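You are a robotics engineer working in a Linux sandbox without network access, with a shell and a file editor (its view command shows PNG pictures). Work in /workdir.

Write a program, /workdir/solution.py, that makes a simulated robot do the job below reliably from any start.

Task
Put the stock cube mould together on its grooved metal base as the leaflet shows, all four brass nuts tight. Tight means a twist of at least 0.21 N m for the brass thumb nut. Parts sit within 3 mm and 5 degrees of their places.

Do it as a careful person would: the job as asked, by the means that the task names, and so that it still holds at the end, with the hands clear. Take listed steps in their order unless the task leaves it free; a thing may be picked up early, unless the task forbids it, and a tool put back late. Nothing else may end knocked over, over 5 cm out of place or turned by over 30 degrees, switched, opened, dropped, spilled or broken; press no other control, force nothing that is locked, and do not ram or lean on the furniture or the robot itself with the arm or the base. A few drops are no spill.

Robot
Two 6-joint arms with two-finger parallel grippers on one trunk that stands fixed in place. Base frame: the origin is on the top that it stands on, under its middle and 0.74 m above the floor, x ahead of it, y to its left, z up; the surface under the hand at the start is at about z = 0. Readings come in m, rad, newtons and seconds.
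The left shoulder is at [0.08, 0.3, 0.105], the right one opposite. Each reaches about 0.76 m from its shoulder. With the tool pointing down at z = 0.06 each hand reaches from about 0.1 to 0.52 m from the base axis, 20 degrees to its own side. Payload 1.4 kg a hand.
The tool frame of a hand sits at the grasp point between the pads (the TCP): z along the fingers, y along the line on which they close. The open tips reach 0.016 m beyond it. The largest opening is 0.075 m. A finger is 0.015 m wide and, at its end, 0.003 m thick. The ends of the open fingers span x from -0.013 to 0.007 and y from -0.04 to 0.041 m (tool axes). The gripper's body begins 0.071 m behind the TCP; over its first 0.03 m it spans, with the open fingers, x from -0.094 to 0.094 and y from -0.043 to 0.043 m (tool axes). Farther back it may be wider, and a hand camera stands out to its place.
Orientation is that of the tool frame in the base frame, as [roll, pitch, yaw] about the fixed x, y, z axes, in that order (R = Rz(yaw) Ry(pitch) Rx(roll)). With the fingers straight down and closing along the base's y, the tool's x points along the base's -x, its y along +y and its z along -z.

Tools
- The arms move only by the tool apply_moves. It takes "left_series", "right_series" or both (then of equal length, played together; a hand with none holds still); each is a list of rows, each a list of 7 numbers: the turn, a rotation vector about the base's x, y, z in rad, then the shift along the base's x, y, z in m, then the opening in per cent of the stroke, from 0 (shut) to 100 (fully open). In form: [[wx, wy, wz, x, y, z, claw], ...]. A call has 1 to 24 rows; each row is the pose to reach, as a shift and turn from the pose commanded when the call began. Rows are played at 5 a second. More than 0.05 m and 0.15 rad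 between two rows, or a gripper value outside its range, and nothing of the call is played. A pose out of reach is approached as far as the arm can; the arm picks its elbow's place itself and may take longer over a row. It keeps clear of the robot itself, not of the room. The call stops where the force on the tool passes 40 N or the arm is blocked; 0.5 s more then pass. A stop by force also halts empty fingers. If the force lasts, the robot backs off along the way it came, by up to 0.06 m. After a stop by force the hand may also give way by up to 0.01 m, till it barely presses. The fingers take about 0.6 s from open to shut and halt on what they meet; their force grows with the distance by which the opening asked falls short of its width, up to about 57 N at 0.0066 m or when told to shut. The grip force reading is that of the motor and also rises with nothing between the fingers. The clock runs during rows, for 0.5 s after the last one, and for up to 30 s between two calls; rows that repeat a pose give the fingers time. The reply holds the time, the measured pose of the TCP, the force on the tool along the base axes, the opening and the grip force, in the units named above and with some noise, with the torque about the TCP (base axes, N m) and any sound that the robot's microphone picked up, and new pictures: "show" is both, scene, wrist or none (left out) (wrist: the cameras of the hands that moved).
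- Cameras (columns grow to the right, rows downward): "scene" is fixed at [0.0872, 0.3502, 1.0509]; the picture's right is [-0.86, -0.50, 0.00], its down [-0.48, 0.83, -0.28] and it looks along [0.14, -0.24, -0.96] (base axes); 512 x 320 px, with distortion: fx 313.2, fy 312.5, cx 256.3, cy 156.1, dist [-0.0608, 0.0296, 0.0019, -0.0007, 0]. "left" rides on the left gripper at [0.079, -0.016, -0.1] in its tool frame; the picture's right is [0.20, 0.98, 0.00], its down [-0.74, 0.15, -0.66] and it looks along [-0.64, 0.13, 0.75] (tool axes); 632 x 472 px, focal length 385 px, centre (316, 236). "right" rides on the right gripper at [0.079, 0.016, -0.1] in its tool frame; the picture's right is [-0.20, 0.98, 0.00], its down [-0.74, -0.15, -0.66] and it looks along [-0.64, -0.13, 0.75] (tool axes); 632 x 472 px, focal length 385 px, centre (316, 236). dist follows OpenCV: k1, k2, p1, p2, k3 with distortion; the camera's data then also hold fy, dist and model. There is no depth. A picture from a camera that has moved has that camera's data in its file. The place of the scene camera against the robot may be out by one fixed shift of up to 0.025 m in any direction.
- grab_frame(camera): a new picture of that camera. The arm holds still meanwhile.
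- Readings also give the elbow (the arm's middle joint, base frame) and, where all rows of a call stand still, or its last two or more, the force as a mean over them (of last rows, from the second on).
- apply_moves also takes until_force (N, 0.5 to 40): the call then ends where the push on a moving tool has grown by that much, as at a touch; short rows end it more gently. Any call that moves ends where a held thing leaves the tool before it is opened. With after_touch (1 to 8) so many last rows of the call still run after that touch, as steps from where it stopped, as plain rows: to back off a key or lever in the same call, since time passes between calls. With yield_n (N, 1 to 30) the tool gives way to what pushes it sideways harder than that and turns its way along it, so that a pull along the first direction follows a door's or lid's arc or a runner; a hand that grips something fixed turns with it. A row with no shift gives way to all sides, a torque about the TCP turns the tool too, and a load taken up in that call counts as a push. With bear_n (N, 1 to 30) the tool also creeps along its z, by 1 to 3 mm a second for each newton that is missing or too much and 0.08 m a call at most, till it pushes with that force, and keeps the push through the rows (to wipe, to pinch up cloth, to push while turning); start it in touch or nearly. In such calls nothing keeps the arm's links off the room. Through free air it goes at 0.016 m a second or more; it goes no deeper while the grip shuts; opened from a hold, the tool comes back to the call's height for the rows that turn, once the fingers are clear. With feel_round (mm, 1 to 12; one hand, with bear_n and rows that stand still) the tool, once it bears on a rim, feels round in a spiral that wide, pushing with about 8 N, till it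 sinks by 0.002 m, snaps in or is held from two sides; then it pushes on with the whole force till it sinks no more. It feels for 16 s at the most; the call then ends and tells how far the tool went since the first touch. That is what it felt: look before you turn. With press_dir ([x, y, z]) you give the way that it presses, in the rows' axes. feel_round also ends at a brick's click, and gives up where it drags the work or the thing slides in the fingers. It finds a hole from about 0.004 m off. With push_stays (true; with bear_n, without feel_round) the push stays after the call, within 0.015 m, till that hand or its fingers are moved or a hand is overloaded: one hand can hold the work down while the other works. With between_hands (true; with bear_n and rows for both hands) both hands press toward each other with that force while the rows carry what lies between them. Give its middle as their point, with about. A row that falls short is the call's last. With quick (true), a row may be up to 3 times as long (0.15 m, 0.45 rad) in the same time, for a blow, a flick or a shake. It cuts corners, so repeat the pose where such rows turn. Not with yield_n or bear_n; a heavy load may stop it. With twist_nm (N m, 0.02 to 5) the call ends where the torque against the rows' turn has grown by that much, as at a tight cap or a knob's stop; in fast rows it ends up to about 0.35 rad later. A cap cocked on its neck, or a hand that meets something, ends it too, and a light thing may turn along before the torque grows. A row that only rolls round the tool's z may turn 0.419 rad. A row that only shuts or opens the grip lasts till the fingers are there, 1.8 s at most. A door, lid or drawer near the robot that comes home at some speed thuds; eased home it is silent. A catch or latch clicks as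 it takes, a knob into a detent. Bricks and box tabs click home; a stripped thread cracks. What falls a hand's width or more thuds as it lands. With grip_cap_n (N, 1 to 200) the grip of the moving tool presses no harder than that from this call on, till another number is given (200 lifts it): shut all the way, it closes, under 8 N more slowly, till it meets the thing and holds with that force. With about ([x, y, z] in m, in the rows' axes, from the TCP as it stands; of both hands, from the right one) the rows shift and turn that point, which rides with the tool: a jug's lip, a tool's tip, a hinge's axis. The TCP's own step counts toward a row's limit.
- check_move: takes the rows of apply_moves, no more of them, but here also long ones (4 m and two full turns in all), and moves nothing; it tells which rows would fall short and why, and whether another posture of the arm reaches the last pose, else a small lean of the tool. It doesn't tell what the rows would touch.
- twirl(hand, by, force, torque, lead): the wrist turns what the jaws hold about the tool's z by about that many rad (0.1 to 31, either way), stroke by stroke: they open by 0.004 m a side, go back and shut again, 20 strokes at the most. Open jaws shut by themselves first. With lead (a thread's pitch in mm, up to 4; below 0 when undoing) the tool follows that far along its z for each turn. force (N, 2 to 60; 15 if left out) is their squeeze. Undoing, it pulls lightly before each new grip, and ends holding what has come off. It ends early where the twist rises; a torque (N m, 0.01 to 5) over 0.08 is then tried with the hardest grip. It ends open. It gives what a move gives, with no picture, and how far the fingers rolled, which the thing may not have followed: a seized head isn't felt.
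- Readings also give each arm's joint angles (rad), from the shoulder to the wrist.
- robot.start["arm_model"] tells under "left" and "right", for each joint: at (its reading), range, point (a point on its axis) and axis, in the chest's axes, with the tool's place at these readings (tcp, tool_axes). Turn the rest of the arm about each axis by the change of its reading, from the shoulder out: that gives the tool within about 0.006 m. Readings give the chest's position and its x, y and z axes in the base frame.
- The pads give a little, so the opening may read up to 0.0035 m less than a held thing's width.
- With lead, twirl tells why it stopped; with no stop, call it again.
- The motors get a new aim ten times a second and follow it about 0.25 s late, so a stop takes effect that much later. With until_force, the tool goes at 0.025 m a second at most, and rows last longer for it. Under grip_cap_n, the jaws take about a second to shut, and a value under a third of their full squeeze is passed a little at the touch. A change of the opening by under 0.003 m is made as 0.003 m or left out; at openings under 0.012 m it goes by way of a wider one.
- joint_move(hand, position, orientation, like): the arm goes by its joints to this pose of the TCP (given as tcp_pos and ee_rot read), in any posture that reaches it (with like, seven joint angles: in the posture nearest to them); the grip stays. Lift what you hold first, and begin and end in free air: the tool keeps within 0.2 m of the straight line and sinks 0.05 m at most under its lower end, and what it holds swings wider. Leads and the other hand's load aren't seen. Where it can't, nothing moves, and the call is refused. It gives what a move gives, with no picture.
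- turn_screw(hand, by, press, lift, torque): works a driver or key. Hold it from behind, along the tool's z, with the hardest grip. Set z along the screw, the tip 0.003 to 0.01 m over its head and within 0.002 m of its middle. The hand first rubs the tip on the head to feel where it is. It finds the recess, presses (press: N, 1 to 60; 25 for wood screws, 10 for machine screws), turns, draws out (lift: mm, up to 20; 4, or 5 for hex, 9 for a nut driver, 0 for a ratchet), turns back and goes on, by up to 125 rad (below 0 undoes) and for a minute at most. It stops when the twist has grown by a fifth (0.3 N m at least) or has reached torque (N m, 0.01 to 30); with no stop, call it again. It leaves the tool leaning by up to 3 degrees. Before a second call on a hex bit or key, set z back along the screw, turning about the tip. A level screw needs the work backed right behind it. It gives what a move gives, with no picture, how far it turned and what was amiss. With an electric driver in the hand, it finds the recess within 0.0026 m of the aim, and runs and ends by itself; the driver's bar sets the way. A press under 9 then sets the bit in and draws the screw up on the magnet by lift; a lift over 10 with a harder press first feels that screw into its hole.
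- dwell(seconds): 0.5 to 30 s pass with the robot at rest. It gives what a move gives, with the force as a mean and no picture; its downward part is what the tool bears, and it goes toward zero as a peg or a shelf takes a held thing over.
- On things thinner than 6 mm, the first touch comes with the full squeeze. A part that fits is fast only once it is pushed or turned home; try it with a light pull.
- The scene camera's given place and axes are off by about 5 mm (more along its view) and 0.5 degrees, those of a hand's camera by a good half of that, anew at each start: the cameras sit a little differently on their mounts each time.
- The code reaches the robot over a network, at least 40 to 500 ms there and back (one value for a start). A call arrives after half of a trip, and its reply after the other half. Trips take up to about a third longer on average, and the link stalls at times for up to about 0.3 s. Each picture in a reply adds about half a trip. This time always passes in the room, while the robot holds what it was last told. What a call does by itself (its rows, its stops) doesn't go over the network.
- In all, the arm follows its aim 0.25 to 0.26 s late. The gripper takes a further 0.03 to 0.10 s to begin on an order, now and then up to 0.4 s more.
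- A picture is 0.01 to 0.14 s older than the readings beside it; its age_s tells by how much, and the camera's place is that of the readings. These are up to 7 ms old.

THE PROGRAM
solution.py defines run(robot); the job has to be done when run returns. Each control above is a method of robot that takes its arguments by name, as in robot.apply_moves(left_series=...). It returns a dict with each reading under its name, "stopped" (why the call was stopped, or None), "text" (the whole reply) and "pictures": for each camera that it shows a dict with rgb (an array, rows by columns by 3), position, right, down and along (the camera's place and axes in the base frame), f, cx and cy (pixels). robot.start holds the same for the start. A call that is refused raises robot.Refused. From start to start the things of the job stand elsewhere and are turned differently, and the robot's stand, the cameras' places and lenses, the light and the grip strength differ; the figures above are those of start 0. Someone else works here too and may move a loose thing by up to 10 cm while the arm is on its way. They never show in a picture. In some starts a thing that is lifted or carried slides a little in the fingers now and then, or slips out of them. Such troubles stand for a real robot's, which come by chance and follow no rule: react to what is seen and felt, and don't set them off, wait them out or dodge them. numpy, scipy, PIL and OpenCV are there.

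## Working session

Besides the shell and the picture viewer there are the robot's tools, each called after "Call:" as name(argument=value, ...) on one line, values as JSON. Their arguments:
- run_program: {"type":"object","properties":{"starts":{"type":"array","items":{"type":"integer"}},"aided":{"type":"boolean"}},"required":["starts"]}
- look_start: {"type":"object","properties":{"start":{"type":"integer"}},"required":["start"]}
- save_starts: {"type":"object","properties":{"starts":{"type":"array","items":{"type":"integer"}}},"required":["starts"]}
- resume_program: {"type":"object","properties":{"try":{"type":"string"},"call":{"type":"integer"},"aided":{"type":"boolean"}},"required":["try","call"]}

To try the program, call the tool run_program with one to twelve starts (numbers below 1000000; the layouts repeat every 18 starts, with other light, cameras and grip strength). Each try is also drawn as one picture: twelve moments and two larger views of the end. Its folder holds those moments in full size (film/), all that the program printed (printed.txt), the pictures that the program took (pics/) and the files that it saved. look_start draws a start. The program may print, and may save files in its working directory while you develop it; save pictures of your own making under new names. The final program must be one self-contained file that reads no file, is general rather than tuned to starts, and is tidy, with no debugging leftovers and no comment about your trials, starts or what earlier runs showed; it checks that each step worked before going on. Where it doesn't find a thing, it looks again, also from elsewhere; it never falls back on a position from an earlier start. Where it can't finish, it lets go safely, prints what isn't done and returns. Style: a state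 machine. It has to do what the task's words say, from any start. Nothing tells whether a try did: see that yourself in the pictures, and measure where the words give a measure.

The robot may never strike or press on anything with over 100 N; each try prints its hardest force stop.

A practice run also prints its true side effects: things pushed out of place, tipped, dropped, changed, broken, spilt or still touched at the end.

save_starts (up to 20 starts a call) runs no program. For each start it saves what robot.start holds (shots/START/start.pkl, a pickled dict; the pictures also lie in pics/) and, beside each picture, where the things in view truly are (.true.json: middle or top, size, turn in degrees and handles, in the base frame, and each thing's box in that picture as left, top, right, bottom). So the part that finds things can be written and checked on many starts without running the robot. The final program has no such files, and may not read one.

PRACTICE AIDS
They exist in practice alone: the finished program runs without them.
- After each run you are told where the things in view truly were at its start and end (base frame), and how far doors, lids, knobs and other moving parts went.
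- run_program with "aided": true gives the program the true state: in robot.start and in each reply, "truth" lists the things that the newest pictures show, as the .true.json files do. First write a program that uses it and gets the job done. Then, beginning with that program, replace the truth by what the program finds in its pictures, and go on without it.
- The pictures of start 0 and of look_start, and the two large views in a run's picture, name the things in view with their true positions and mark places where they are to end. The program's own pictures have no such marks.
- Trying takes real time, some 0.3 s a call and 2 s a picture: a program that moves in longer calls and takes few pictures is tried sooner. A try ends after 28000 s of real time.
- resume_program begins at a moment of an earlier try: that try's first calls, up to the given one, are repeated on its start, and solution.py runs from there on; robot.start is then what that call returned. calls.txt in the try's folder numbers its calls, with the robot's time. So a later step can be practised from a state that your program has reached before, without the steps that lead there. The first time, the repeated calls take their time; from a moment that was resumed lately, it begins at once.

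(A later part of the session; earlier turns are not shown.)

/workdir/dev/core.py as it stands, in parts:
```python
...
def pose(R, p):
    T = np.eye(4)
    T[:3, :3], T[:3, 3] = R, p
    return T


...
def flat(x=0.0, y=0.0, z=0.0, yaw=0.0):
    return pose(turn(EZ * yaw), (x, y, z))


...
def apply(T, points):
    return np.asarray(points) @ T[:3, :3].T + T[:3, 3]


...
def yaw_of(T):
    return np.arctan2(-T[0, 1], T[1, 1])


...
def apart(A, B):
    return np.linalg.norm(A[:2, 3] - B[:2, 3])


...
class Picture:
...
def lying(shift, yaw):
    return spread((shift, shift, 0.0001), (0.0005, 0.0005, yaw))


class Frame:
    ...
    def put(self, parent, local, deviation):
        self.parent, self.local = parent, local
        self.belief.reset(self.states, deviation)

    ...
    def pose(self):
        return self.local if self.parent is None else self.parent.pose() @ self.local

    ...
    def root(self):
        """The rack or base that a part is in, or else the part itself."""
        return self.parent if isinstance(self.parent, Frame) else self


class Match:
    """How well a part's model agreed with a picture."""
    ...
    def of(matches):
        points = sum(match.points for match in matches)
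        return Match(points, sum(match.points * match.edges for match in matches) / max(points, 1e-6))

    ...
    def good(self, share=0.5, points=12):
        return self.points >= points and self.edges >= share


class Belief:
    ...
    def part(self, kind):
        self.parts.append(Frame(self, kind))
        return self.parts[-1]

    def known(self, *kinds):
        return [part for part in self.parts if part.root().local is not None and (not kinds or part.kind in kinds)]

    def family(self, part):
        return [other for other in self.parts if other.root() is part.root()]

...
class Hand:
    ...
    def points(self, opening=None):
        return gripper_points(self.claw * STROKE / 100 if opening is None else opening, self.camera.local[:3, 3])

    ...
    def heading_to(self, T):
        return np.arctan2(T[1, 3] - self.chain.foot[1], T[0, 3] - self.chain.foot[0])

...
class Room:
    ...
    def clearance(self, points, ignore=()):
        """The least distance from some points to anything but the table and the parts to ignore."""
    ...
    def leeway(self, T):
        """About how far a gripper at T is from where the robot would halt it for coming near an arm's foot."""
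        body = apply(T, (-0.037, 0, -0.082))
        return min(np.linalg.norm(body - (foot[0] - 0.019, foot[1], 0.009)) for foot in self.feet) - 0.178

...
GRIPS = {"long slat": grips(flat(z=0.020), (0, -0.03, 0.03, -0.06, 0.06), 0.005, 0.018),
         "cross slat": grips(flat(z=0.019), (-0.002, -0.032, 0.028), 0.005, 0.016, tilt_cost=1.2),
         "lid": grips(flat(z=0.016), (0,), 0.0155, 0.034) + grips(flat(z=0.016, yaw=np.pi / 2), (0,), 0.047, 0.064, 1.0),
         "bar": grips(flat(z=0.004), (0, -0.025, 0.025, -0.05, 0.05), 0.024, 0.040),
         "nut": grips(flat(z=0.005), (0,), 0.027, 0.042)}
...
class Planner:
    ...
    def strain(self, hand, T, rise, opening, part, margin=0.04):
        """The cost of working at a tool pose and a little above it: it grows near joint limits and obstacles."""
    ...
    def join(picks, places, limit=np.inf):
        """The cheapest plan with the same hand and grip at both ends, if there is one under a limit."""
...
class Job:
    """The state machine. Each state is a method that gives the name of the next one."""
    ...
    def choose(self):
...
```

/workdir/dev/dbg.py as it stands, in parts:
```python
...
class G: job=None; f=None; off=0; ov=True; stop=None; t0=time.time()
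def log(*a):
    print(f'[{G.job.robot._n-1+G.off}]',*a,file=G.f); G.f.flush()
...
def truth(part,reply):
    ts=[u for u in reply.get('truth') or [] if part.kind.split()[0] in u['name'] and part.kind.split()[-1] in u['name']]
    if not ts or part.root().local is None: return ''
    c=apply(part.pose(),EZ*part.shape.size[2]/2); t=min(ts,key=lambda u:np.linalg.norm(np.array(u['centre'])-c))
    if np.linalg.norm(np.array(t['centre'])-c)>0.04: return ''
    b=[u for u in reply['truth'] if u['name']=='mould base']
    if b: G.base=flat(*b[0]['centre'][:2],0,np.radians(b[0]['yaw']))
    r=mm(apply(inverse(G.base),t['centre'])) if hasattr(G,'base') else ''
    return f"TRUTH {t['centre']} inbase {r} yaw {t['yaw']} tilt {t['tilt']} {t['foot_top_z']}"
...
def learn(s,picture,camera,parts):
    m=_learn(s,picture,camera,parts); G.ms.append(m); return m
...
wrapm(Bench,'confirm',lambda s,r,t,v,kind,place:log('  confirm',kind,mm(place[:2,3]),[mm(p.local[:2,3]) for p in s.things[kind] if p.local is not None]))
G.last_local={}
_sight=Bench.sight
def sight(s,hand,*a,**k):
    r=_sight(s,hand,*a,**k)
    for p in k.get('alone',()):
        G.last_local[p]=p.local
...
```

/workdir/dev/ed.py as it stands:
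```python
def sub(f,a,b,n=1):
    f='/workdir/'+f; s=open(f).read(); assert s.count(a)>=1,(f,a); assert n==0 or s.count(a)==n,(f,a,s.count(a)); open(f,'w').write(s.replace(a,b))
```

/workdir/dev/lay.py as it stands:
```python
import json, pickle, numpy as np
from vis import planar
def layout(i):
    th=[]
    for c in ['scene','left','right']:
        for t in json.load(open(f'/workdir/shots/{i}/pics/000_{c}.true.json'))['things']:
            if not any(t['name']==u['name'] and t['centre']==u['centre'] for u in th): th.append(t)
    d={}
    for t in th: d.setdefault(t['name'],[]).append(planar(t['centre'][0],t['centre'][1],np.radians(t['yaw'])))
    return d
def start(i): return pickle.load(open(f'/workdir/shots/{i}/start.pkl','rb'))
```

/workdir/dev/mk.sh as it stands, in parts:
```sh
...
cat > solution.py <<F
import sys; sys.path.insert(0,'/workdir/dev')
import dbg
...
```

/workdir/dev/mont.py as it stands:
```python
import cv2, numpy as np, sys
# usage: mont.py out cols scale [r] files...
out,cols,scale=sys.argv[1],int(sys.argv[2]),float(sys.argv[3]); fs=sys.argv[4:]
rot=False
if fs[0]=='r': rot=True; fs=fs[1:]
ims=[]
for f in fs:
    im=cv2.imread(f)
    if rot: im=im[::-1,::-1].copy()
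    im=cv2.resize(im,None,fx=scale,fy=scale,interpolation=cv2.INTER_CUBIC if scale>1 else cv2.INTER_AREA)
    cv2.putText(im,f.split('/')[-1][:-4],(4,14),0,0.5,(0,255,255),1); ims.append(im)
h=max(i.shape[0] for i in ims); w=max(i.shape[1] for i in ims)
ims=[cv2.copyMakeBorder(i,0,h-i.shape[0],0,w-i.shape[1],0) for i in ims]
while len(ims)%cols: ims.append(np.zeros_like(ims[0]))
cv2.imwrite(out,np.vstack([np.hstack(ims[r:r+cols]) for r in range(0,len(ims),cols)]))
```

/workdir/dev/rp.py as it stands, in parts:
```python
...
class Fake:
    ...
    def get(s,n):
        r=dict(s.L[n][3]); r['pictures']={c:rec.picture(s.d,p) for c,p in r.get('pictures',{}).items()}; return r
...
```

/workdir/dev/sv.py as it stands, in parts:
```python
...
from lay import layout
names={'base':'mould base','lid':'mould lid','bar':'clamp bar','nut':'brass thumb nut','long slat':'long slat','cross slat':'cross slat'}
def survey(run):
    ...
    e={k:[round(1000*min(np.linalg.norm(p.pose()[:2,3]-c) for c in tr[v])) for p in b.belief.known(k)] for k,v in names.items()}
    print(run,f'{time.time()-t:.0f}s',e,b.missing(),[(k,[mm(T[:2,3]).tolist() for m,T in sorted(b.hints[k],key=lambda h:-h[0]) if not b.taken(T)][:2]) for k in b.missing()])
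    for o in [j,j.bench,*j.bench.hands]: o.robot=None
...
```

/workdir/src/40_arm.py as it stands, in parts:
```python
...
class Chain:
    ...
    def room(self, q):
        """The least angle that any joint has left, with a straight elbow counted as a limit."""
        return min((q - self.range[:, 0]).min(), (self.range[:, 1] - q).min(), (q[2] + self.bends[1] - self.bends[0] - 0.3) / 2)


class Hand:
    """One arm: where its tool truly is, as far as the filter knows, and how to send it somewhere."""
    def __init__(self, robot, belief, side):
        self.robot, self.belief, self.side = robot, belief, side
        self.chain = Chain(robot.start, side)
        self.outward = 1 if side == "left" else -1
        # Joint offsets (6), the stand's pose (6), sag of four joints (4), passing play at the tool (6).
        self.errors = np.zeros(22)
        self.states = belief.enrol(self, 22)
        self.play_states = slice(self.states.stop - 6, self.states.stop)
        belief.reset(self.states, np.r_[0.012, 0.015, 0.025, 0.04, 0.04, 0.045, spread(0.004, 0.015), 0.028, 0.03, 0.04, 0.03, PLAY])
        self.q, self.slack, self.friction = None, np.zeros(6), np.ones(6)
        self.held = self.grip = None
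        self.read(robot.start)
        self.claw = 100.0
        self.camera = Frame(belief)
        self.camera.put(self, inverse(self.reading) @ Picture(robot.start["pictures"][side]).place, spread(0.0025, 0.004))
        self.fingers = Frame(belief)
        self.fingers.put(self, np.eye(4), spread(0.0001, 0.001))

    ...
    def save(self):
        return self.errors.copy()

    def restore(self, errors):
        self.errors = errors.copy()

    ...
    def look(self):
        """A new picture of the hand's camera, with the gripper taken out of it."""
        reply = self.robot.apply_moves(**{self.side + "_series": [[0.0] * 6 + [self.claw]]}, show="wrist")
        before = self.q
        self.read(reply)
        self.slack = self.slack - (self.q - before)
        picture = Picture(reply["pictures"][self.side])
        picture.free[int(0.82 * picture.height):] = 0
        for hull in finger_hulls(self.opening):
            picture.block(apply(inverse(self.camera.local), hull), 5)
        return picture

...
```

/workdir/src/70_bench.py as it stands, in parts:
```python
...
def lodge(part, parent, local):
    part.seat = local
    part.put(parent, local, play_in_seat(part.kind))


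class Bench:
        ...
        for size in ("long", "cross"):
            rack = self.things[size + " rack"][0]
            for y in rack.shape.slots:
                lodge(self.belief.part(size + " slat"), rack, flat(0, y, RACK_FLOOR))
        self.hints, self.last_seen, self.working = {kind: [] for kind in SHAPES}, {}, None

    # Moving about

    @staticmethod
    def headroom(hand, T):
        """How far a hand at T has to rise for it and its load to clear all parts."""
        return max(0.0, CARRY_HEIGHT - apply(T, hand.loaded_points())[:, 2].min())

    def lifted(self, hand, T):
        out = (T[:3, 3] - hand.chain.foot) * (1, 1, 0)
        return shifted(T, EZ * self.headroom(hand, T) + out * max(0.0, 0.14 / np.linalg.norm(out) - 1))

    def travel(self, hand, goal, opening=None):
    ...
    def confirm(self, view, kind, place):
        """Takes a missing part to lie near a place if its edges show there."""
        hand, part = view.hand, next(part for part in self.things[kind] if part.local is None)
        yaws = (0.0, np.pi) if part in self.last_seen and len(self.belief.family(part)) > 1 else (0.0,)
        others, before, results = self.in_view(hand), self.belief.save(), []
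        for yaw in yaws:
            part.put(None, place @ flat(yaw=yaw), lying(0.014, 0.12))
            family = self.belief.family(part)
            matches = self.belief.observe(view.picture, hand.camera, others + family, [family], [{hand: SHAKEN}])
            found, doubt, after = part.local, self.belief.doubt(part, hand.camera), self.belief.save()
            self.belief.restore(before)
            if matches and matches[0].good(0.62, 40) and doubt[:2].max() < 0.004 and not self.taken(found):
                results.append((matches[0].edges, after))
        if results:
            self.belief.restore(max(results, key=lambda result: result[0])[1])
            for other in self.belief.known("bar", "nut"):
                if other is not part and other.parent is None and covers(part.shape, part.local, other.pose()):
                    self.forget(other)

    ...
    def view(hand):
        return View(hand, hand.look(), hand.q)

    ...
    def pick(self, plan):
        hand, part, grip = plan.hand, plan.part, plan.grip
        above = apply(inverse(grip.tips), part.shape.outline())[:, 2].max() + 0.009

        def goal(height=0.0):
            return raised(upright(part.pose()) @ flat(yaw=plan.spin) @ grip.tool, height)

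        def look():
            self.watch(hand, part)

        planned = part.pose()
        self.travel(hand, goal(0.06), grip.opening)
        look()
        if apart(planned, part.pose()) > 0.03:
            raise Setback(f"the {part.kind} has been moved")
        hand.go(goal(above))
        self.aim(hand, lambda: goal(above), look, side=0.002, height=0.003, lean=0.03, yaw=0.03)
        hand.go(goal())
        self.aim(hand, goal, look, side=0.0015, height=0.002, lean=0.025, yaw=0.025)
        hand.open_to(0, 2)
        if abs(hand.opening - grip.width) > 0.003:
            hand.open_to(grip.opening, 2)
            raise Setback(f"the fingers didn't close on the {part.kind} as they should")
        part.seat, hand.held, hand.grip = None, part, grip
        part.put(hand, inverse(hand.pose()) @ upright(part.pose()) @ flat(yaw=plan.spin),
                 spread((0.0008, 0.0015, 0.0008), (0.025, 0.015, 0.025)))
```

```bash
cd /workdir; grep -h -B1 "confirm.*rack\|confirm base\|confirm bar\|confirm lid" runs/020_start*/dbg.txt runs/019_start*/dbg.txt | grep -v "^--" | paste - - | sed 's/  */ /g; s/array//g' | awk '{$1="";print}' | grep "cross rack" | cut -c1-150;  grep -h -B1 "confirm bar" runs/020_start7/dbg.txt | cut -c1-150; python3 dev/mont.py /tmp/a.png 2 0.7 runs/020_start7/ov/0128.jpg runs/020_start7/ov/0130.jpg runs/020_start7/ov/0132.jpg runs/020_start7/ov/0135.jpg
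```

```text
 obs l OK c855:0.89 1.6s F [ 0.4 0.1 -1.2] op 74.9 [29] confirm cross rack [488. 168.] [([494.3, 159.6])]
 obs l OK c872:0.89 0.3s F [ 0. -0.2 0.4] op 75.0 [32] confirm cross rack [464. 372.] [([464. , 372.6])]
 obs l FAIL c633:0.36 | c631:0.36 3.6s F [-0.2 0.2 -1.1] op 75.0 [29] confirm cross rack [456. 308.] []
 obs l FAIL c644:0.36 | c643:0.36 2.9s F [-0.2 0.2 -1.1] op 75.0 [29] confirm cross rack [456. 228.] []
 obs l OK c935:0.82 0.2s F [-0.5 0.1 0.2] op 75.0 [32] confirm cross rack [440. 264.] [([440.5, 266.4])]
 obs l OK c848:0.92 0.3s F [-1.5 0. -0.3] op 75.0 [32] confirm cross rack [496. 312.] [([496.7, 310.1])]
 obs l FAIL c884:0.43 | c821:0.43 3.1s F [ 0.8 0.4 -0.7] op 75.0 [29] confirm cross rack [456. 168.] []
 obs l OK c961:0.93 1.4s F [ 0.8 0.4 -0.7] op 75.0 [29] confirm cross rack [432. 192.] [([439.3, 194.3])]
 obs l OK c959:0.87 1.4s F [-0.2 -0.3 -1.2] op 74.9 [29] confirm cross rack [476. 524.] [([473.1, 492.9])]
 obs l OK c710:0.95 1.8s F [ 1. 0.3 -1.4] op 75.1 [29] confirm cross rack [456. 88.] [([458.2, 88.2])]
 obs l OK c875:0.64 | c854:0.65 3.1s F [ 0.1 -1.1 -1.8] op 75.0 [29] confirm cross rack [448. 116.] [([457.5, 111.1])]
 obs l OK c903:0.92 0.4s F [-3.5 -0.3 -1.2] op 74.9 [32] confirm cross rack [408. 324.] [([405.6, 324.1])]
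 obs l OK c612:0.90 0.9s F [-0.4 -0.6 -1.4] op 74.9 [29] confirm cross rack [548. 360.] [([532.6, 356. ])]
 obs l OK c633:0.83 0.5s F [-1.1 -1.7 -0.6] op 75.0 [29] confirm cross rack [436. 420.] [([447.3, 416.7])]
 obs l OK c736:0.84 0.6s F [ 0. -2.2 -1.3] op 75.0 [29] confirm cross rack [496. 392.] [([479.4, 394.7])]
 obs l FAIL c580:0.46 | c700:0.45 1.3s F [-0.5 -2. -1.4] op 75.0 [29] confirm cross rack [512. 296.] []
 obs l OK c841:0.89 0.6s F [-0.5 -2. -1.4] op 75.0 [29] confirm cross rack [484. 308.] [([495.3, 308.2])]
 obs l FAIL c849:0.43 | c857:0.41 1.4s F [-1. -2.5 -0.7] op 75.0 [29] confirm cross rack [464. 332.] []
 obs l OK c775:0.91 0.5s F [-1. -2.5 -0.7] op 75.0 [29] confirm cross rack [468. 296.] [([461.8, 301.6])]
 obs l FAIL c857:0.42 | c951:0.43 1.4s F [-0.7 -1. -0.4] op 75.0 [29] confirm cross rack [460. 168.] []
 obs l OK c960:0.94 0.4s F [-0.7 -1. -0.4] op 75.0 [29] confirm cross rack [444. 184.] [([442.3, 193.4])]
 obs l OK c922:0.86 0.6s F [-1.1 -1.8 -0.9] op 74.9 [29] confirm cross rack [476. 524.] [([472.6, 493.8])]
[29]    obs r OK b173:0.91 0.7s F [ 0.6 -1.6  1.1] op 75.0
[29]   confirm bar [ 284. -436.] [array([ 282.2, -445. ])]
[29]    obs l OK b178:0.86 0.9s F [ 0.1 -1.1 -1.8] op 75.0
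[29]   confirm bar [ 156. -216.] [array([ 283.4, -445.6]), array([ 154.1, -236.8])]
```

View /tmp/a.png

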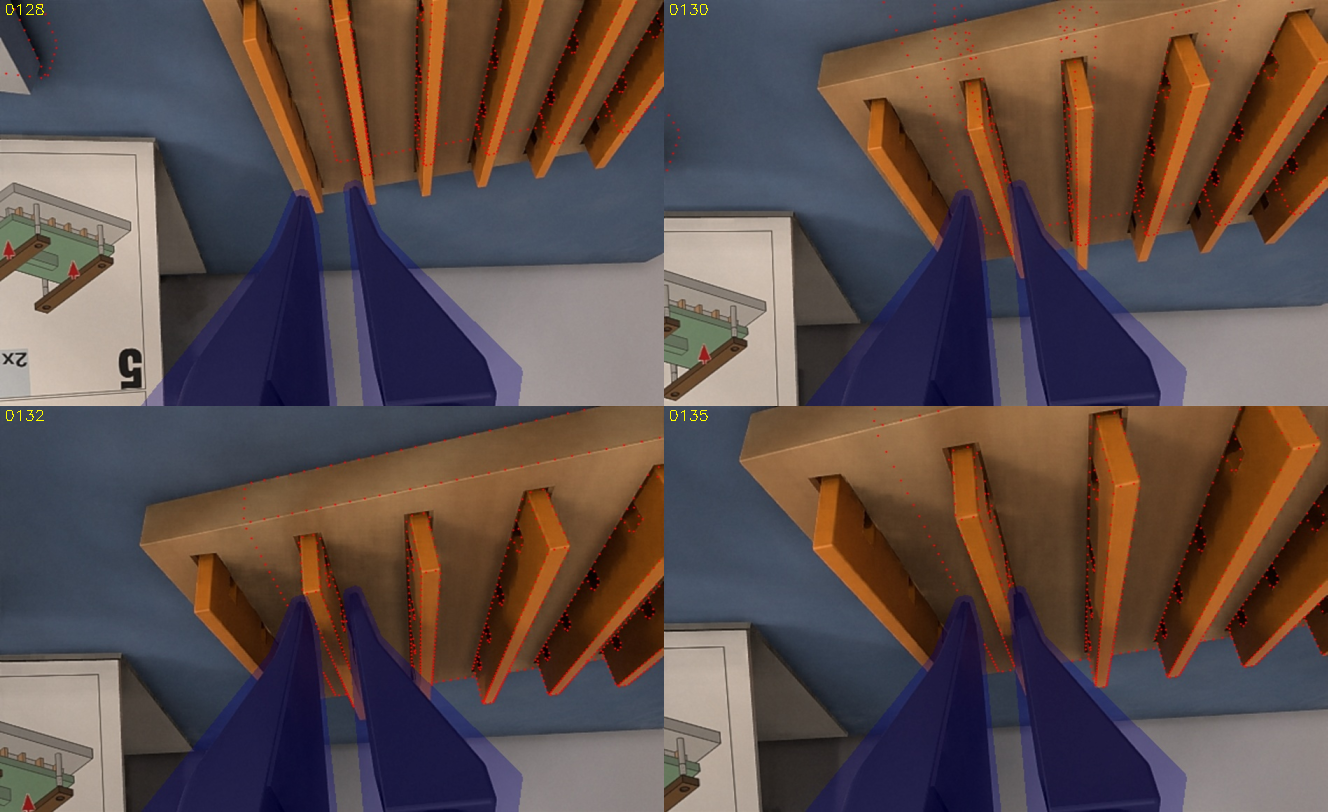

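```bash
cd /workdir; for k in base lid "long rack" bar nut; do echo -n "$k: "; grep -h -B1 "confirm $k" runs/020_start*/dbg.txt runs/019_start*/dbg.txt | grep "obs . OK" | sed 's/ [0-9.]*s F.*//' | awk '{printf "%s ", $NF}'; echo; done
cat > /tmp/e.py <<'E'
import sys; sys.path.insert(0,'/workdir/dev')
from ed import sub
sub('src/70_bench.py','''    @staticmethod
    def aim(hand, goal''','''    def recount(self, picture, hand, rack):
        """Slots look alike, so a rack is also tried one slot to either side. Gives the match that is kept."""
        before, results = self.belief.save(), []
        for slots in (0, -1, 1):
            rack.local = rack.local @ flat(y=slots * np.diff(rack.shape.slots)[0])
            match = Match.of(self.belief.learn(picture, hand.camera, self.belief.family(rack)).values())
            results.append((match.points * (match.edges - 0.45) - 12 * abs(slots), match, self.belief.save() if slots else before))
            self.belief.restore(before)
        _, match, saved = max(results, key=lambda result: result[0])
        self.belief.restore(saved)
        return match

    @staticmethod
    def aim(hand, goal''')
sub('src/70_bench.py','''            found, doubt, after = part.local''','''            if matches and kind.endswith("rack"):
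                matches = [self.recount(view.picture, hand, part)]
            found, doubt, after = part.local''')
sub('src/70_bench.py','matches[0].good(0.62, 40)','matches[0].good(0.62 if kind == "nut" else 0.7, 40)')
sub('src/70_bench.py','''        look()
        if apart(planned''','''        look()
        if part.root().kind.endswith("rack"):
            self.recount(hand.picture, hand, part.root())
        if apart(planned''')
sub('src/40_arm.py','''        picture = Picture(reply["pictures"][self.side])''','''        picture = self.picture = Picture(reply["pictures"][self.side])''')
sub('src/40_arm.py','self.held = self.grip = None','self.held = self.grip = self.picture = None')
sub('dev/dbg.py','G.last_local={}','''G.last_local={}
_recount=Bench.recount
def recount(s,p,h,rack):
    G.ms=[]; r=_recount(s,p,h,rack); log('  recount',*['%d:%.2f'%(m.points,m.edges) for m in (Match.of(x.values()) for x in G.ms)],'->','%.2f'%r.edges); return r
Bench.recount=recount''')
E
python3 /tmp/e.py; dev/mk.sh False; cd dev; export OMP_NUM_THREADS=1; python3 sv.py 020_start7 020_start9| cut -c1-260
cat > /tmp/t.py <<'E'
import sys; sys.path.insert(0,'/workdir/dev')
from rp import *
import time
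from lay import layout,start
Hand.barred=lambda s,T:j.bench.room.leeway(T)<0.008
class R:
    class Refused(Exception): pass
for i in range(18):
    r=R(); r.start=start(i); j=Job(r); b=j.bench; d=layout(i); b.room.bare[:]=1
    for k,n in (('base','mould base'),('lid','mould lid'),('bar','clamp bar'),('nut','brass thumb nut')):
        for p,T in zip(b.things[k],d.get(n,[])): p.put(None,flat(*T[:2,3],0,yaw_of(T)),lying(.001,.01))
    for n in ('long','cross'):
        Ts=d[n+' slat']; b.things[n+' rack'][0].put(None,flat(*np.mean([t[:2,3] for t in Ts],0),0,yaw_of(Ts[0])),lying(.001,.01))
    out=[]; t=time.time()
    for _ in range(24):
        try: st=j.choose()
        except Setback as e: out.append(str(e)); break
        if st!='pick': break
        p=j.plan; out.append(f"{p.part.kind[:2]}{p.hand.side[0].upper()}{p.grip.tilt*10:.0f}/{p.cost:.1f}"+('' if abs(p.grip.tips[0,3])<.01 else '@%d'%(p.grip.tips[0,3]*100))+('' if p.target.seat else '>'))
        if p.target.parent: lodge(p.part,p.target.parent,p.target.local)
        else: p.part.put(None,p.target.local,lying(.001,.01))
    print(i,f'{time.time()-t:.0f}s',' '.join(out))
E
cp /tmp/t.py /workdir/dev/pl.py; python3 pl.py
```

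```text
base: b384:0.82 b429:0.85 b456:0.71 b331:0.51 b384:0.84 b1126:0.53 b996:0.56 b1020:0.59 b1053:0.53 b1000:0.57 b955:0.59 b985:0.58 b747:0.57 b1035:0.57 b1044:0.53 b1041:0.54 b1012:0.55 b980:0.58 b1070:0.54 b972:0.58 b995:0.58 b1055:0.54 b734:0.59 b1092:0.55 b1058:0.53 b1079:0.41 b484:0.78 b490:0.82 b409:0.86 b441:0.86 b505:0.91 b391:0.79 b416:0.83 b368:0.89 b459:0.81 b366:0.88 b321:0.51 b389:0.83 b479:0.77 
lid: l168:0.59 l173:0.91 l130:0.86 l190:0.92 l188:0.88 l117:0.80 l121:0.87 l170:0.87 l180:0.91 l155:0.87 l170:0.82 l178:0.92 l191:0.93 l145:0.93 l191:0.87 l113:0.81 
long rack: l740:0.85 l1019:0.86 l944:0.78 l1015:0.83 l773:0.85 l810:0.77 l564:0.83 l690:0.63 l1024:0.88 l842:0.86 l1021:0.78 l838:0.80 l1008:0.82 l1030:0.85 l755:0.84 l926:0.78 
bar: b185:0.93 b144:0.92 b134:0.94 b194:0.91 b138:0.91 b194:0.95 b138:0.95 b188:0.92 b129:0.95 b194:0.85 b138:0.75 b166:0.90 b139:0.92 b173:0.91 b178:0.86 b129:0.94 b188:0.92 b158:0.94 b158:0.94 b138:0.90 b121:0.94 b194:0.81 b110:0.53 b135:0.92 b188:0.93 b144:0.94 b194:0.96 b138:0.95 b184:0.94 b149:0.92 b188:0.91 b131:0.94 b194:0.86 b138:0.77 
nut: n85:0.93 n49:0.92 n84:0.87 n85:0.82 n84:0.86 n85:0.81 n84:0.91 n85:0.84 n85:0.90 n85:0.89 n32:0.55 n85:0.90 n84:0.92 n85:0.91 n85:0.88 n77:0.93 n85:0.83 n85:0.84 n85:0.84 n85:0.84 n84:0.85 n85:0.89 n84:0.86 n84:0.93 n85:0.85 n85:0.75 n85:0.83 n82:0.77 n84:0.84 n85:0.87 n85:0.88 n85:0.87 n85:0.91 n84:0.81 n84:0.87 n41:0.79 n85:0.94 n85:0.90 n49:0.92 n85:0.89 n85:0.82 n55:0.85 n85:0.91 n85:0.90 n85:0.90 n20:0.59 n31:0.91 n85:0.88 n85:0.79 n85:0.79 n29:0.87 n85:0.76 n85:0.85 n85:0.83 n84:0.90 n85:0.90 n23:0.74 n42:0.89 n21:0.81 n85:0.81 n84:0.90 n84:0.91 n85:0.92 n66:0.91 n85:0.91 n85:0.91 n85:0.89 n40:0.52 n85:0.89 n84:0.91 n85:0.88 n85:0.91 n85:0.89 n84:0.91 n84:0.92 n85:0.85 n85:0.84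 n85:0.85 n85:0.85 n85:0.90 n84:0.87 n85:0.88 n84:0.93 n85:0.79 n84:0.84 n85:0.84 n85:0.81 
020_start7 19s {'base': [10], 'lid': [11], 'bar': [8, 4], 'nut': [6, 106, 6, 7], 'long slat': [11, 10, 10, 10], 'cross slat': []} ['cross rack'] [('cross rack', [[450.00000000000006, 113.99999999999999], [482.0, 138.0]])]
020_start9 21s {'base': [6], 'lid': [8], 'bar': [9, 8], 'nut': [159, 8, 89, 8], 'long slat': [3, 4, 4, 3], 'cross slat': [6, 6, 6, 6, 6, 5]} [] []
0 4s loL0/0.3 loL0/0.3 loL0/0.3 loL0/0.3 crL1/0.8 crL1/0.8 crL1/0.8 crL1/0.8 crL1/0.8 crL1/0.8 liR5/0.6 baR3/0.9 baL6/1.4 nuR2/0.3 nuL6/0.7
1 5s loL0/0.3 loL0/0.2 loL0/0.2 loL0/0.3 crL1/0.8 crL1/0.8 crL1/0.8 crL1/0.8 crL1/0.8 crL1/1.0 liR3/0.5 baR1/0.7 baL4/1.0 nuR0/0.2 nuR4/0.4
2 5s loL1/0.4 loL0/0.3 loL0/0.3 loL0/0.3 crL2/1.1 crL1/0.9 crL1/0.8 crL1/0.8 crL1/0.8 crL1/0.8 liR3/0.6 baR2/0.7 baR6/1.3 nuL0/0.2 nuR0/0.3
3 5s loL2/0.4 loL1/0.4 loL1/0.4 loL1/0.4 crL4/1.8 crL2/1.2 crL1/1.0 crL1/0.8 crL1/0.8 crL1/0.8 liR2/0.4 baL1/0.6 baR1/0.6 nuR0/0.2 nuL0/0.4
4 5s loR5/0.6 loL4/0.6 loL3/0.5 loL2/0.5 crR6/2.7 crL5/2.2 crL3/1.8@-3 crL3/1.4 crL2/1.1 crL1/1.0 liR0/0.3 baR0/0.5 baR2/0.8 nuR0/0.2 nuR0/0.3
5 5s loL0/0.3 loL0/0.2 loL0/0.2 loL0/0.3 crL1/0.8 crL1/0.8 crL1/0.8 crL1/0.9 crL1/1.0 crL2/1.1 liL4/0.6 baL0/0.5 baL1/0.6 nuL0/0.2 nuL0/0.3
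6 5s loR0/0.3 loR0/0.3 loR0/0.3 loR0/0.3 crR2/1.5@-3 crR3/1.8@-3 crR5/2.2 crR6/2.6 crL6/3.0@-3 crL5/2.3 liR0/0.3 baR0/0.6 baR0/0.6 nuR0/0.2 nuR0/0.2
7 6s loR1/0.3 loR0/0.3 loR0/0.3 loR1/0.3 crR5/2.1 crR4/2.3@-3 crR5/2.5@-3 crR6/2.8@-3 crL6/2.9@-3 crL6/2.5 liR0/0.3 baR0/0.5 baR1/1.5@5 nuR0/0.2 nuR0/0.2 nuR0/0.3
8 16s loL0/0.3 loL0/0.3 loL0/0.5 loL0/1.3@6 crL1/0.8 crL1/0.8 crL1/0.8 crL1/0.7 crL1/0.7 crL1/0.7 liR2/0.5 baR1/0.7 baL1/0.8 nuR0/0.2 no way was found to bring a nut to its place
9 5s loL0/0.3 loL0/0.2 loL0/0.2 loL0/0.3 crL2/1.1 crL2/1.1 crL2/1.1 crL2/1.1 crL2/1.1 crL2/1.2 liR0/0.4 baR1/0.6 baR1/1.3@-2 nuR0/0.2 nuL0/0.2
10 5s loR4/0.6 loR4/0.6 loL4/0.6 loL2/0.5 crL6/2.9@-3 crL5/2.4 crL3/2.0@-3 crL2/1.7@-3 crL3/1.5 crL2/1.2 liR0/0.3 baR0/0.5 baR2/0.8 nuR0/0.2 nuR3/0.4
11 5s loL0/0.3 loL0/0.3 loL0/0.3 loL0/0.4 crL1/0.8 crL1/0.8 crL1/0.8 crL1/0.8 crL1/0.8 crL1/0.8 liR6/0.7 baL3/0.9 baL4/1.0 nuL0/0.2 nuL0/0.3
12 5s loL3/0.6 loL2/0.5 loL1/0.4 loL0/0.5 crL3/1.9@-3 crL3/1.5 crL2/1.1 crL1/0.9 crL1/0.8 crL1/0.8 liR2/0.4 baR1/0.6 baR4/1.0 nuR0/0.2 nuL0/0.3
13 7s loL0/0.3 loL0/0.3 loL0/0.3 loL0/0.9@3 crL0/0.7 crL0/0.7 crL0/0.7 crL0/0.7 crL1/0.7 crL1/0.8 liR0/0.3 baR1/0.6 baR2/0.7 nuR0/0.3 nuR-4/1.6
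14 5s loL0/0.3 loL0/0.2 loL0/0.2 loL0/0.3 crL1/0.8 crL1/0.8 crL1/0.8 crL1/0.8 crL1/0.8 crL1/0.8 liL5/0.7 baL0/0.5 baL0/0.6 nuL0/0.2 nuL1/0.4
15 5s loL0/0.3 loL0/0.3 loL0/0.3 loL0/0.3 crL1/0.8 crL1/0.8 crL1/0.8 crL1/0.8 crL1/0.8 crL1/0.8 liR5/0.7 baR3/1.0 baL3/0.9 nuL0/0.2 nuL0/0.4
16 7s loR2/0.5 loR2/0.4 loR2/0.5 loL3/0.5 crL0/2.3> crR1/0.9 crL6/2.6 crL5/2.2 crL2/1.7@-3 crL2/1.3 crL2/1.1 liR0/0.4 baR0/0.6 baR2/0.7 nuR0/0.2 nuR0/0.3
17 5s loL3/0.6 loL2/0.5 loL1/0.4 loL1/0.4 crL3/1.9@-3 crL3/1.5 crL2/1.1 crL1/1.0 crL1/0.9 crL1/0.8 liR2/0.5 baR1/0.8 baL1/0.9 nuR0/0.2 nuL0/0.2
```

```bash
cd /workdir/dev; cat > /tmp/t.py <<'E'
import sys; sys.path.insert(0,'/workdir/dev')
from rp import *
from lay import layout,start
np.set_printoptions(precision=3)
class R:
    class Refused(Exception): pass
for i in (8,13):
    r=R(); r.start=start(i); j=Job(r); b=j.bench; d=layout(i); b.room.bare[:]=1
    for k,n in (('base','mould base'),('lid','mould lid'),('bar','clamp bar'),('nut','brass thumb nut')):
        for p,T in zip(b.things[k],d.get(n,[])): p.put(None,flat(*T[:2,3],0,yaw_of(T)),lying(.001,.01))
    nut=min(b.belief.known('nut'),key=lambda p:p.pose()[0,3]); T=nut.pose(); print(i,T[:3,3],[(p.pose()[:2,3],yaw_of(p.pose())) for p in b.belief.known('bar')])
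    rows=[]
    for h in b.hands:
        for g in GRIPS['nut']:
            for s in np.arange(-1.8,1.9,.45):
                tool=flat(*T[:3,3],h.heading_to(T)+s)@g.tool; pts=apply(tool,h.points(g.opening))
                c=b.planner.strain(h,tool,.02,g.opening,nut)
                if np.isfinite(c): rows.append((c,h.side,g.tilt,s,1000*b.room.leeway(tool),1000*b.room.clearance(pts,[nut]),1000*np.linalg.norm(pts[:,:2],axis=1).min()))
    for r in sorted(rows)[:8]: print('  %.1f %s tilt %.1f spin %.2f lee %.0f gap %.0f trunk %.0f'%r)
E
OMP_NUM_THREADS=1 python3 /tmp/t.py
```

```text
8 [ 0.129 -0.245  0.   ] [(array([ 0.303, -0.174]), np.float64(-1.5707963267948966)), (array([ 0.168, -0.162]), np.float64(-0.15707963267948966))]
  0.4 right tilt -0.4 spin -0.00 lee 12 gap 19 trunk 229
  0.4 right tilt -0.4 spin -0.45 lee 10 gap 20 trunk 229
  0.5 right tilt -0.4 spin 0.45 lee 6 gap 19 trunk 180
  0.5 right tilt -0.2 spin -0.00 lee 2 gap 18 trunk 229
  0.6 right tilt -0.2 spin -0.45 lee 1 gap 18 trunk 229
  0.6 right tilt -0.4 spin -0.90 lee 0 gap 12 trunk 210
  0.7 right tilt -0.2 spin 0.45 lee -2 gap 18 trunk 183
  0.9 right tilt -0.2 spin -0.90 lee -7 gap 11 trunk 197
13 [ 0.021 -0.178  0.   ] [(array([ 0.289, -0.193]), np.float64(-1.6057029118347832)), (array([ 0.204, -0.14 ]), np.float64(-1.5009831567151235))]
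  0.4 right tilt -0.4 spin 0.90 lee 8 gap 38 trunk 116
  0.4 right tilt 0.0 spin -0.00 lee 8 gap 12 trunk 82
  0.5 left tilt -0.4 spin -1.80 lee 6 gap 39 trunk 120
  0.5 right tilt 0.0 spin -0.45 lee 7 gap 9 trunk 79
  0.5 right tilt -0.2 spin 0.90 lee 2 gap 26 trunk 116
  0.5 right tilt 0.0 spin 0.45 lee 4 gap 11 trunk 81
  0.5 right tilt -0.4 spin -1.35 lee 1 gap 31 trunk 121
  0.6 right tilt 0.0 spin -0.90 lee 1 gap 15 trunk 85
```

```bash
cd /workdir; ls; ls dev; wc -l src/*.py; cat solution.py; cat dev/mk.sh; cat dev/dbg.py; df -h /workdir | tail -1
```

```text
bench
dev
pics
runs
shots
solution.py
src
start0
__pycache__
a.png
b.png
bar.pkl
bar.png
base.pkl
base.png
bench.py
build.py
core.py
crack.pkl
crack.png
db.py
dbg.py
dv.py
ed.py
exp.py
ext.py
f1.py
fitarm.py
geo.py
h_left.png
h_scene.png
ins.py
kin.py
lay.py
lg.sh
lid.pkl
lid.png
lrack.pkl
lrack.png
m0.png
m1.png
mk.sh
mkbench.py
mont.py
montage.py
pl.py
pr.py
pr2.py
prof.py
reach.py
rec.py
rp.py
src_020
sv.py
t1.py
t2.py
t3.py
t4.py
t5.py
t6.py
t7.py
t8.py
t9.py
truths.py
tw.py
u1.py
u2.py
u3.py
u4.py
u5.py
u6.py
v1.py
v2.py
vis.py
   124 src/00_head.py
   239 src/10_shapes.py
   117 src/20_picture.py
   340 src/30_belief.py
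   344 src/40_arm.py
   125 src/50_table.py
   161 src/60_plan.py
   309 src/70_bench.py
   145 src/74_fit.py
    79 src/76_screw.py
   186 src/80_job.py
  2169 total
import sys; sys.path.insert(0,'/workdir/dev')
import dbg
def run(robot): dbg.main(robot,resume=None,stop=lambda j:False)
#!/bin/bash
# usage: mk.sh 'stop expression' [checkpoint file] ; writes the dev solution.py
cd /workdir; python3 dev/build.py
R=None; [ -n "$2" ] && R="'/workdir/runs/$2'"
cat > solution.py <<F
import sys; sys.path.insert(0,'/workdir/dev')
import dbg
def run(robot): dbg.main(robot,resume=$R,stop=lambda j:$1)
F
"""Development wrapper round Job: logging, overlays, checkpoints."""
from dv import *
import core, os, pickle, time, sys, traceback
from rec import Rec
np.set_printoptions(precision=1,suppress=True,linewidth=220)
mm=lambda v:np.asarray(v)*1000
class G: job=None; f=None; off=0; ov=True; stop=None; t0=time.time()
def log(*a):
    print(f'[{G.job.robot._n-1+G.off}]',*a,file=G.f); G.f.flush()
def name(p): return f'{p.kind}#{p.belief.parts.index(p)}' if p in p.belief.parts else 'fingers'
def truth(part,reply):
    ts=[u for u in reply.get('truth') or [] if part.kind.split()[0] in u['name'] and part.kind.split()[-1] in u['name']]
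    if not ts or part.root().local is None: return ''
    c=apply(part.pose(),EZ*part.shape.size[2]/2); t=min(ts,key=lambda u:np.linalg.norm(np.array(u['centre'])-c))
    if np.linalg.norm(np.array(t['centre'])-c)>0.04: return ''
    b=[u for u in reply['truth'] if u['name']=='mould base']
    if b: G.base=flat(*b[0]['centre'][:2],0,np.radians(b[0]['yaw']))
    r=mm(apply(inverse(G.base),t['centre'])) if hasattr(G,'base') else ''
    return f"TRUTH {t['centre']} inbase {r} yaw {t['yaw']} tilt {t['tilt']} {t['foot_top_z']}"
_learn=Belief.learn
def learn(s,picture,camera,parts):
    m=_learn(s,picture,camera,parts); G.ms.append(m); return m
Belief.learn=learn
_obs=Belief.observe
def observe(s,picture,camera,parts,need,doubts=()):
    G.ms=[]; t=time.time(); r=_obs(s,picture,camera,parts,need,doubts); h=camera.parent
    txt=' | '.join(' '.join('%s%d:%.2f'%(g[0].kind[0] if g[0].kind else 'f',*(lambda x:(x.points,x.edges))(Match.of([m[p] for p in g]))) for g in need) for m in G.ms)
    log('   obs',h.side[0],'OK' if r else 'FAIL',txt,f'{time.time()-t:.1f}s','F',h.force,'op',round(h.opening*1000,1))
    if G.ov:
        n=G.job.robot._n-1+G.off; cv2.imwrite(f'ov/{n:04d}.jpg',overlay(s,picture,camera,parts,scale=1.5)[:580])
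    j=G.job
    if r:
        poor=[f'{name(p)}:{m.points:.0f}:{m.edges:.2f}' for p,m in s.matches.items() if m.points>25 and m.edges<0.6]
        if poor: log('      POOR',*poor)
    if h.held and j.fitting is not None and j.state in('carry','fit'):
        log('      rel',mm(twist_of(inverse(where(j.fitting.target))@h.held.pose())),truth(h.held,h.reply))
    return r
Belief.observe=observe
def wrapm(cls,n,after):
    f=getattr(cls,n)
    def g(s,*a,**k):
        t=time.time(); r=f(s,*a,**k); after(s,r,time.time()-t,*a,**k); return r
    setattr(cls,n,g)
wrapm(Bench,'travel',lambda s,r,t,h,goal,*a:log('  travel',h.side,mm(h.miss(goal))))
wrapm(Hand,'go',lambda s,r,t,goal,*a,**k:log('  go',mm(s.miss(goal)),'F',s.force))
wrapm(Hand,'settle',lambda s,r,t,goal,*a,**k:r and log('  settle',r,mm(s.miss(goal))))
wrapm(Hand,'open_to',lambda s,r,t,w,*a,**k:log('  open',w,'->',s.opening,s.grip_force,'F',s.force,'T',mm(s.torque)))
def traced(s,r,t,poses,**k):
    if 'pushes' in k or 'speed' in k or k.get('touch'): log('  trace' if 'pushes' in k else '  step',mm(s.miss(poses[-1])),'F',s.force,'T',mm(s.torque),truth(s.held,s.reply) if s.held else '',r or '')
wrapm(Hand,'trace',traced)
wrapm(Planner,'plan',lambda s,r,t,*a:log('PLAN',r and (float(round(r.cost,2)),r.hand.side,name(r.part),'tilt',float(round(r.grip.tilt,2)),mm(r.grip.tips[:3,3]),'seat' if r.target.seat else 'RELAY',mm(r.target.local[:3,3])),f'{t:.1f}s'))
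wrapm(Planner,'strokes',lambda s,r,t,*a:log('STROKES',r[0].side,'tilt',round(r[1].tilt,2),'span',round(np.ptp(r[2]),2),f'{t:.1f}s'))
wrapm(Fitting,'inspect',lambda s,r,t:log('INSPECT',name(s.part),mm(twist_of(inverse(s.target.local)@G.last_local.get(s.part,s.part.local))),truth(s.part,s.hand.reply)))
wrapm(Screwing,'twist',lambda s,r,t:log('  TWIST',s.nut.belief.parts.index(s.nut),G.job.rounds[s.nut],round(1000*r),round(1000*s.hand.torque[2])))
wrapm(Bench,'confirm',lambda s,r,t,v,kind,place:log('  confirm',kind,mm(place[:2,3]),[mm(p.local[:2,3]) for p in s.things[kind] if p.local is not None]))
G.last_local={}
_recount=Bench.recount
def recount(s,p,h,rack):
    G.ms=[]; r=_recount(s,p,h,rack); log('  recount',*['%d:%.2f'%(m.points,m.edges) for m in (Match.of(x.values()) for x in G.ms)],'->','%.2f'%r.edges); return r
Bench.recount=recount
_sight=Bench.sight
def sight(s,hand,*a,**k):
    r=_sight(s,hand,*a,**k)
    for p in k.get('alone',()):
        G.last_local[p]=p.local
        if G.job.state=='screw': log('      nut',mm(p.local[:3,3]),truth(p,hand.reply))
    return r
Bench.sight=sight
def checkpoint(j):
    r=j.robot; holders=[j,j.bench,*j.bench.hands]; keep=[h.reply for h in j.bench.hands]; tr=getattr(j,'trouble',None); j.trouble=None
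    for o in holders: o.robot=None
    for h in j.bench.hands: h.reply=None
    pickle.dump(j,open(f'ck/{r._n-1+G.off:04d}.pkl','wb'))
    for o in holders: o.robot=r
    for h,k in zip(j.bench.hands,keep): h.reply=k
    j.trouble=tr
_retreat=Bench.retreat
def retreat(s,hand):
    part=hand.held; _retreat(s,hand)
    if part and not hand.held:
        log('DROPPED',name(part),mm(s.last_seen[part][:3,3])); print('dropped',part.kind)
        for h,v in s.vantages(s.last_seen[part],0.06,hands=[hand])[:3]:
            s.travel(h,v,STROKE); s.review([s.view(h)])
Bench.retreat=retreat
class Stop(Exception): pass
LIMIT=6600
def stated(n):
    f=getattr(Job,n)
    def g(s):
        log('STATE',n,f'{time.time()-G.t0:.0f}s')
        if n not in('recover','progress'): checkpoint(s)
        if n in('recover','give_up'): log('LAST',[h.reply['text'][-300:] for h in s.bench.hands if h is s.bench.working])
        if G.stop and G.stop(s) or time.time()-G.t0>LIMIT: raise Stop()
        try: return f(s)
        except (Setback,s.robot.Refused) as e: log('SETBACK',e); raise
    setattr(Job,n,g)
for n in [n for n,f in vars(Job).items() if callable(f) and f.__code__.co_argcount==1 and n not in('run',)]: stated(n)
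def begin(robot,resume=None,stop=None,ov=True):
    for d in ('ov','ck'): os.makedirs(d,exist_ok=True)
    G.f=open('dbg.txt','w'); G.stop=stop; G.ov=ov; r=Rec(robot)
    if resume:
        j=pickle.load(open(resume,'rb')); G.off=int(os.path.basename(resume)[:4])
        for o in [j,j.bench,*j.bench.hands]: o.robot=r
        for h in j.bench.hands: h.reply=robot.start
        for p in j.bench.belief.parts: p.shape=SHAPES[p.kind]
    else: j=Job(r)
    G.job=j; return j
def main(robot,**k):
    j=begin(robot,**k)
    try: j.run()
    except Stop: print('stopped by dev')
/dev/vda        252G  6.6G   75G   9% /
```

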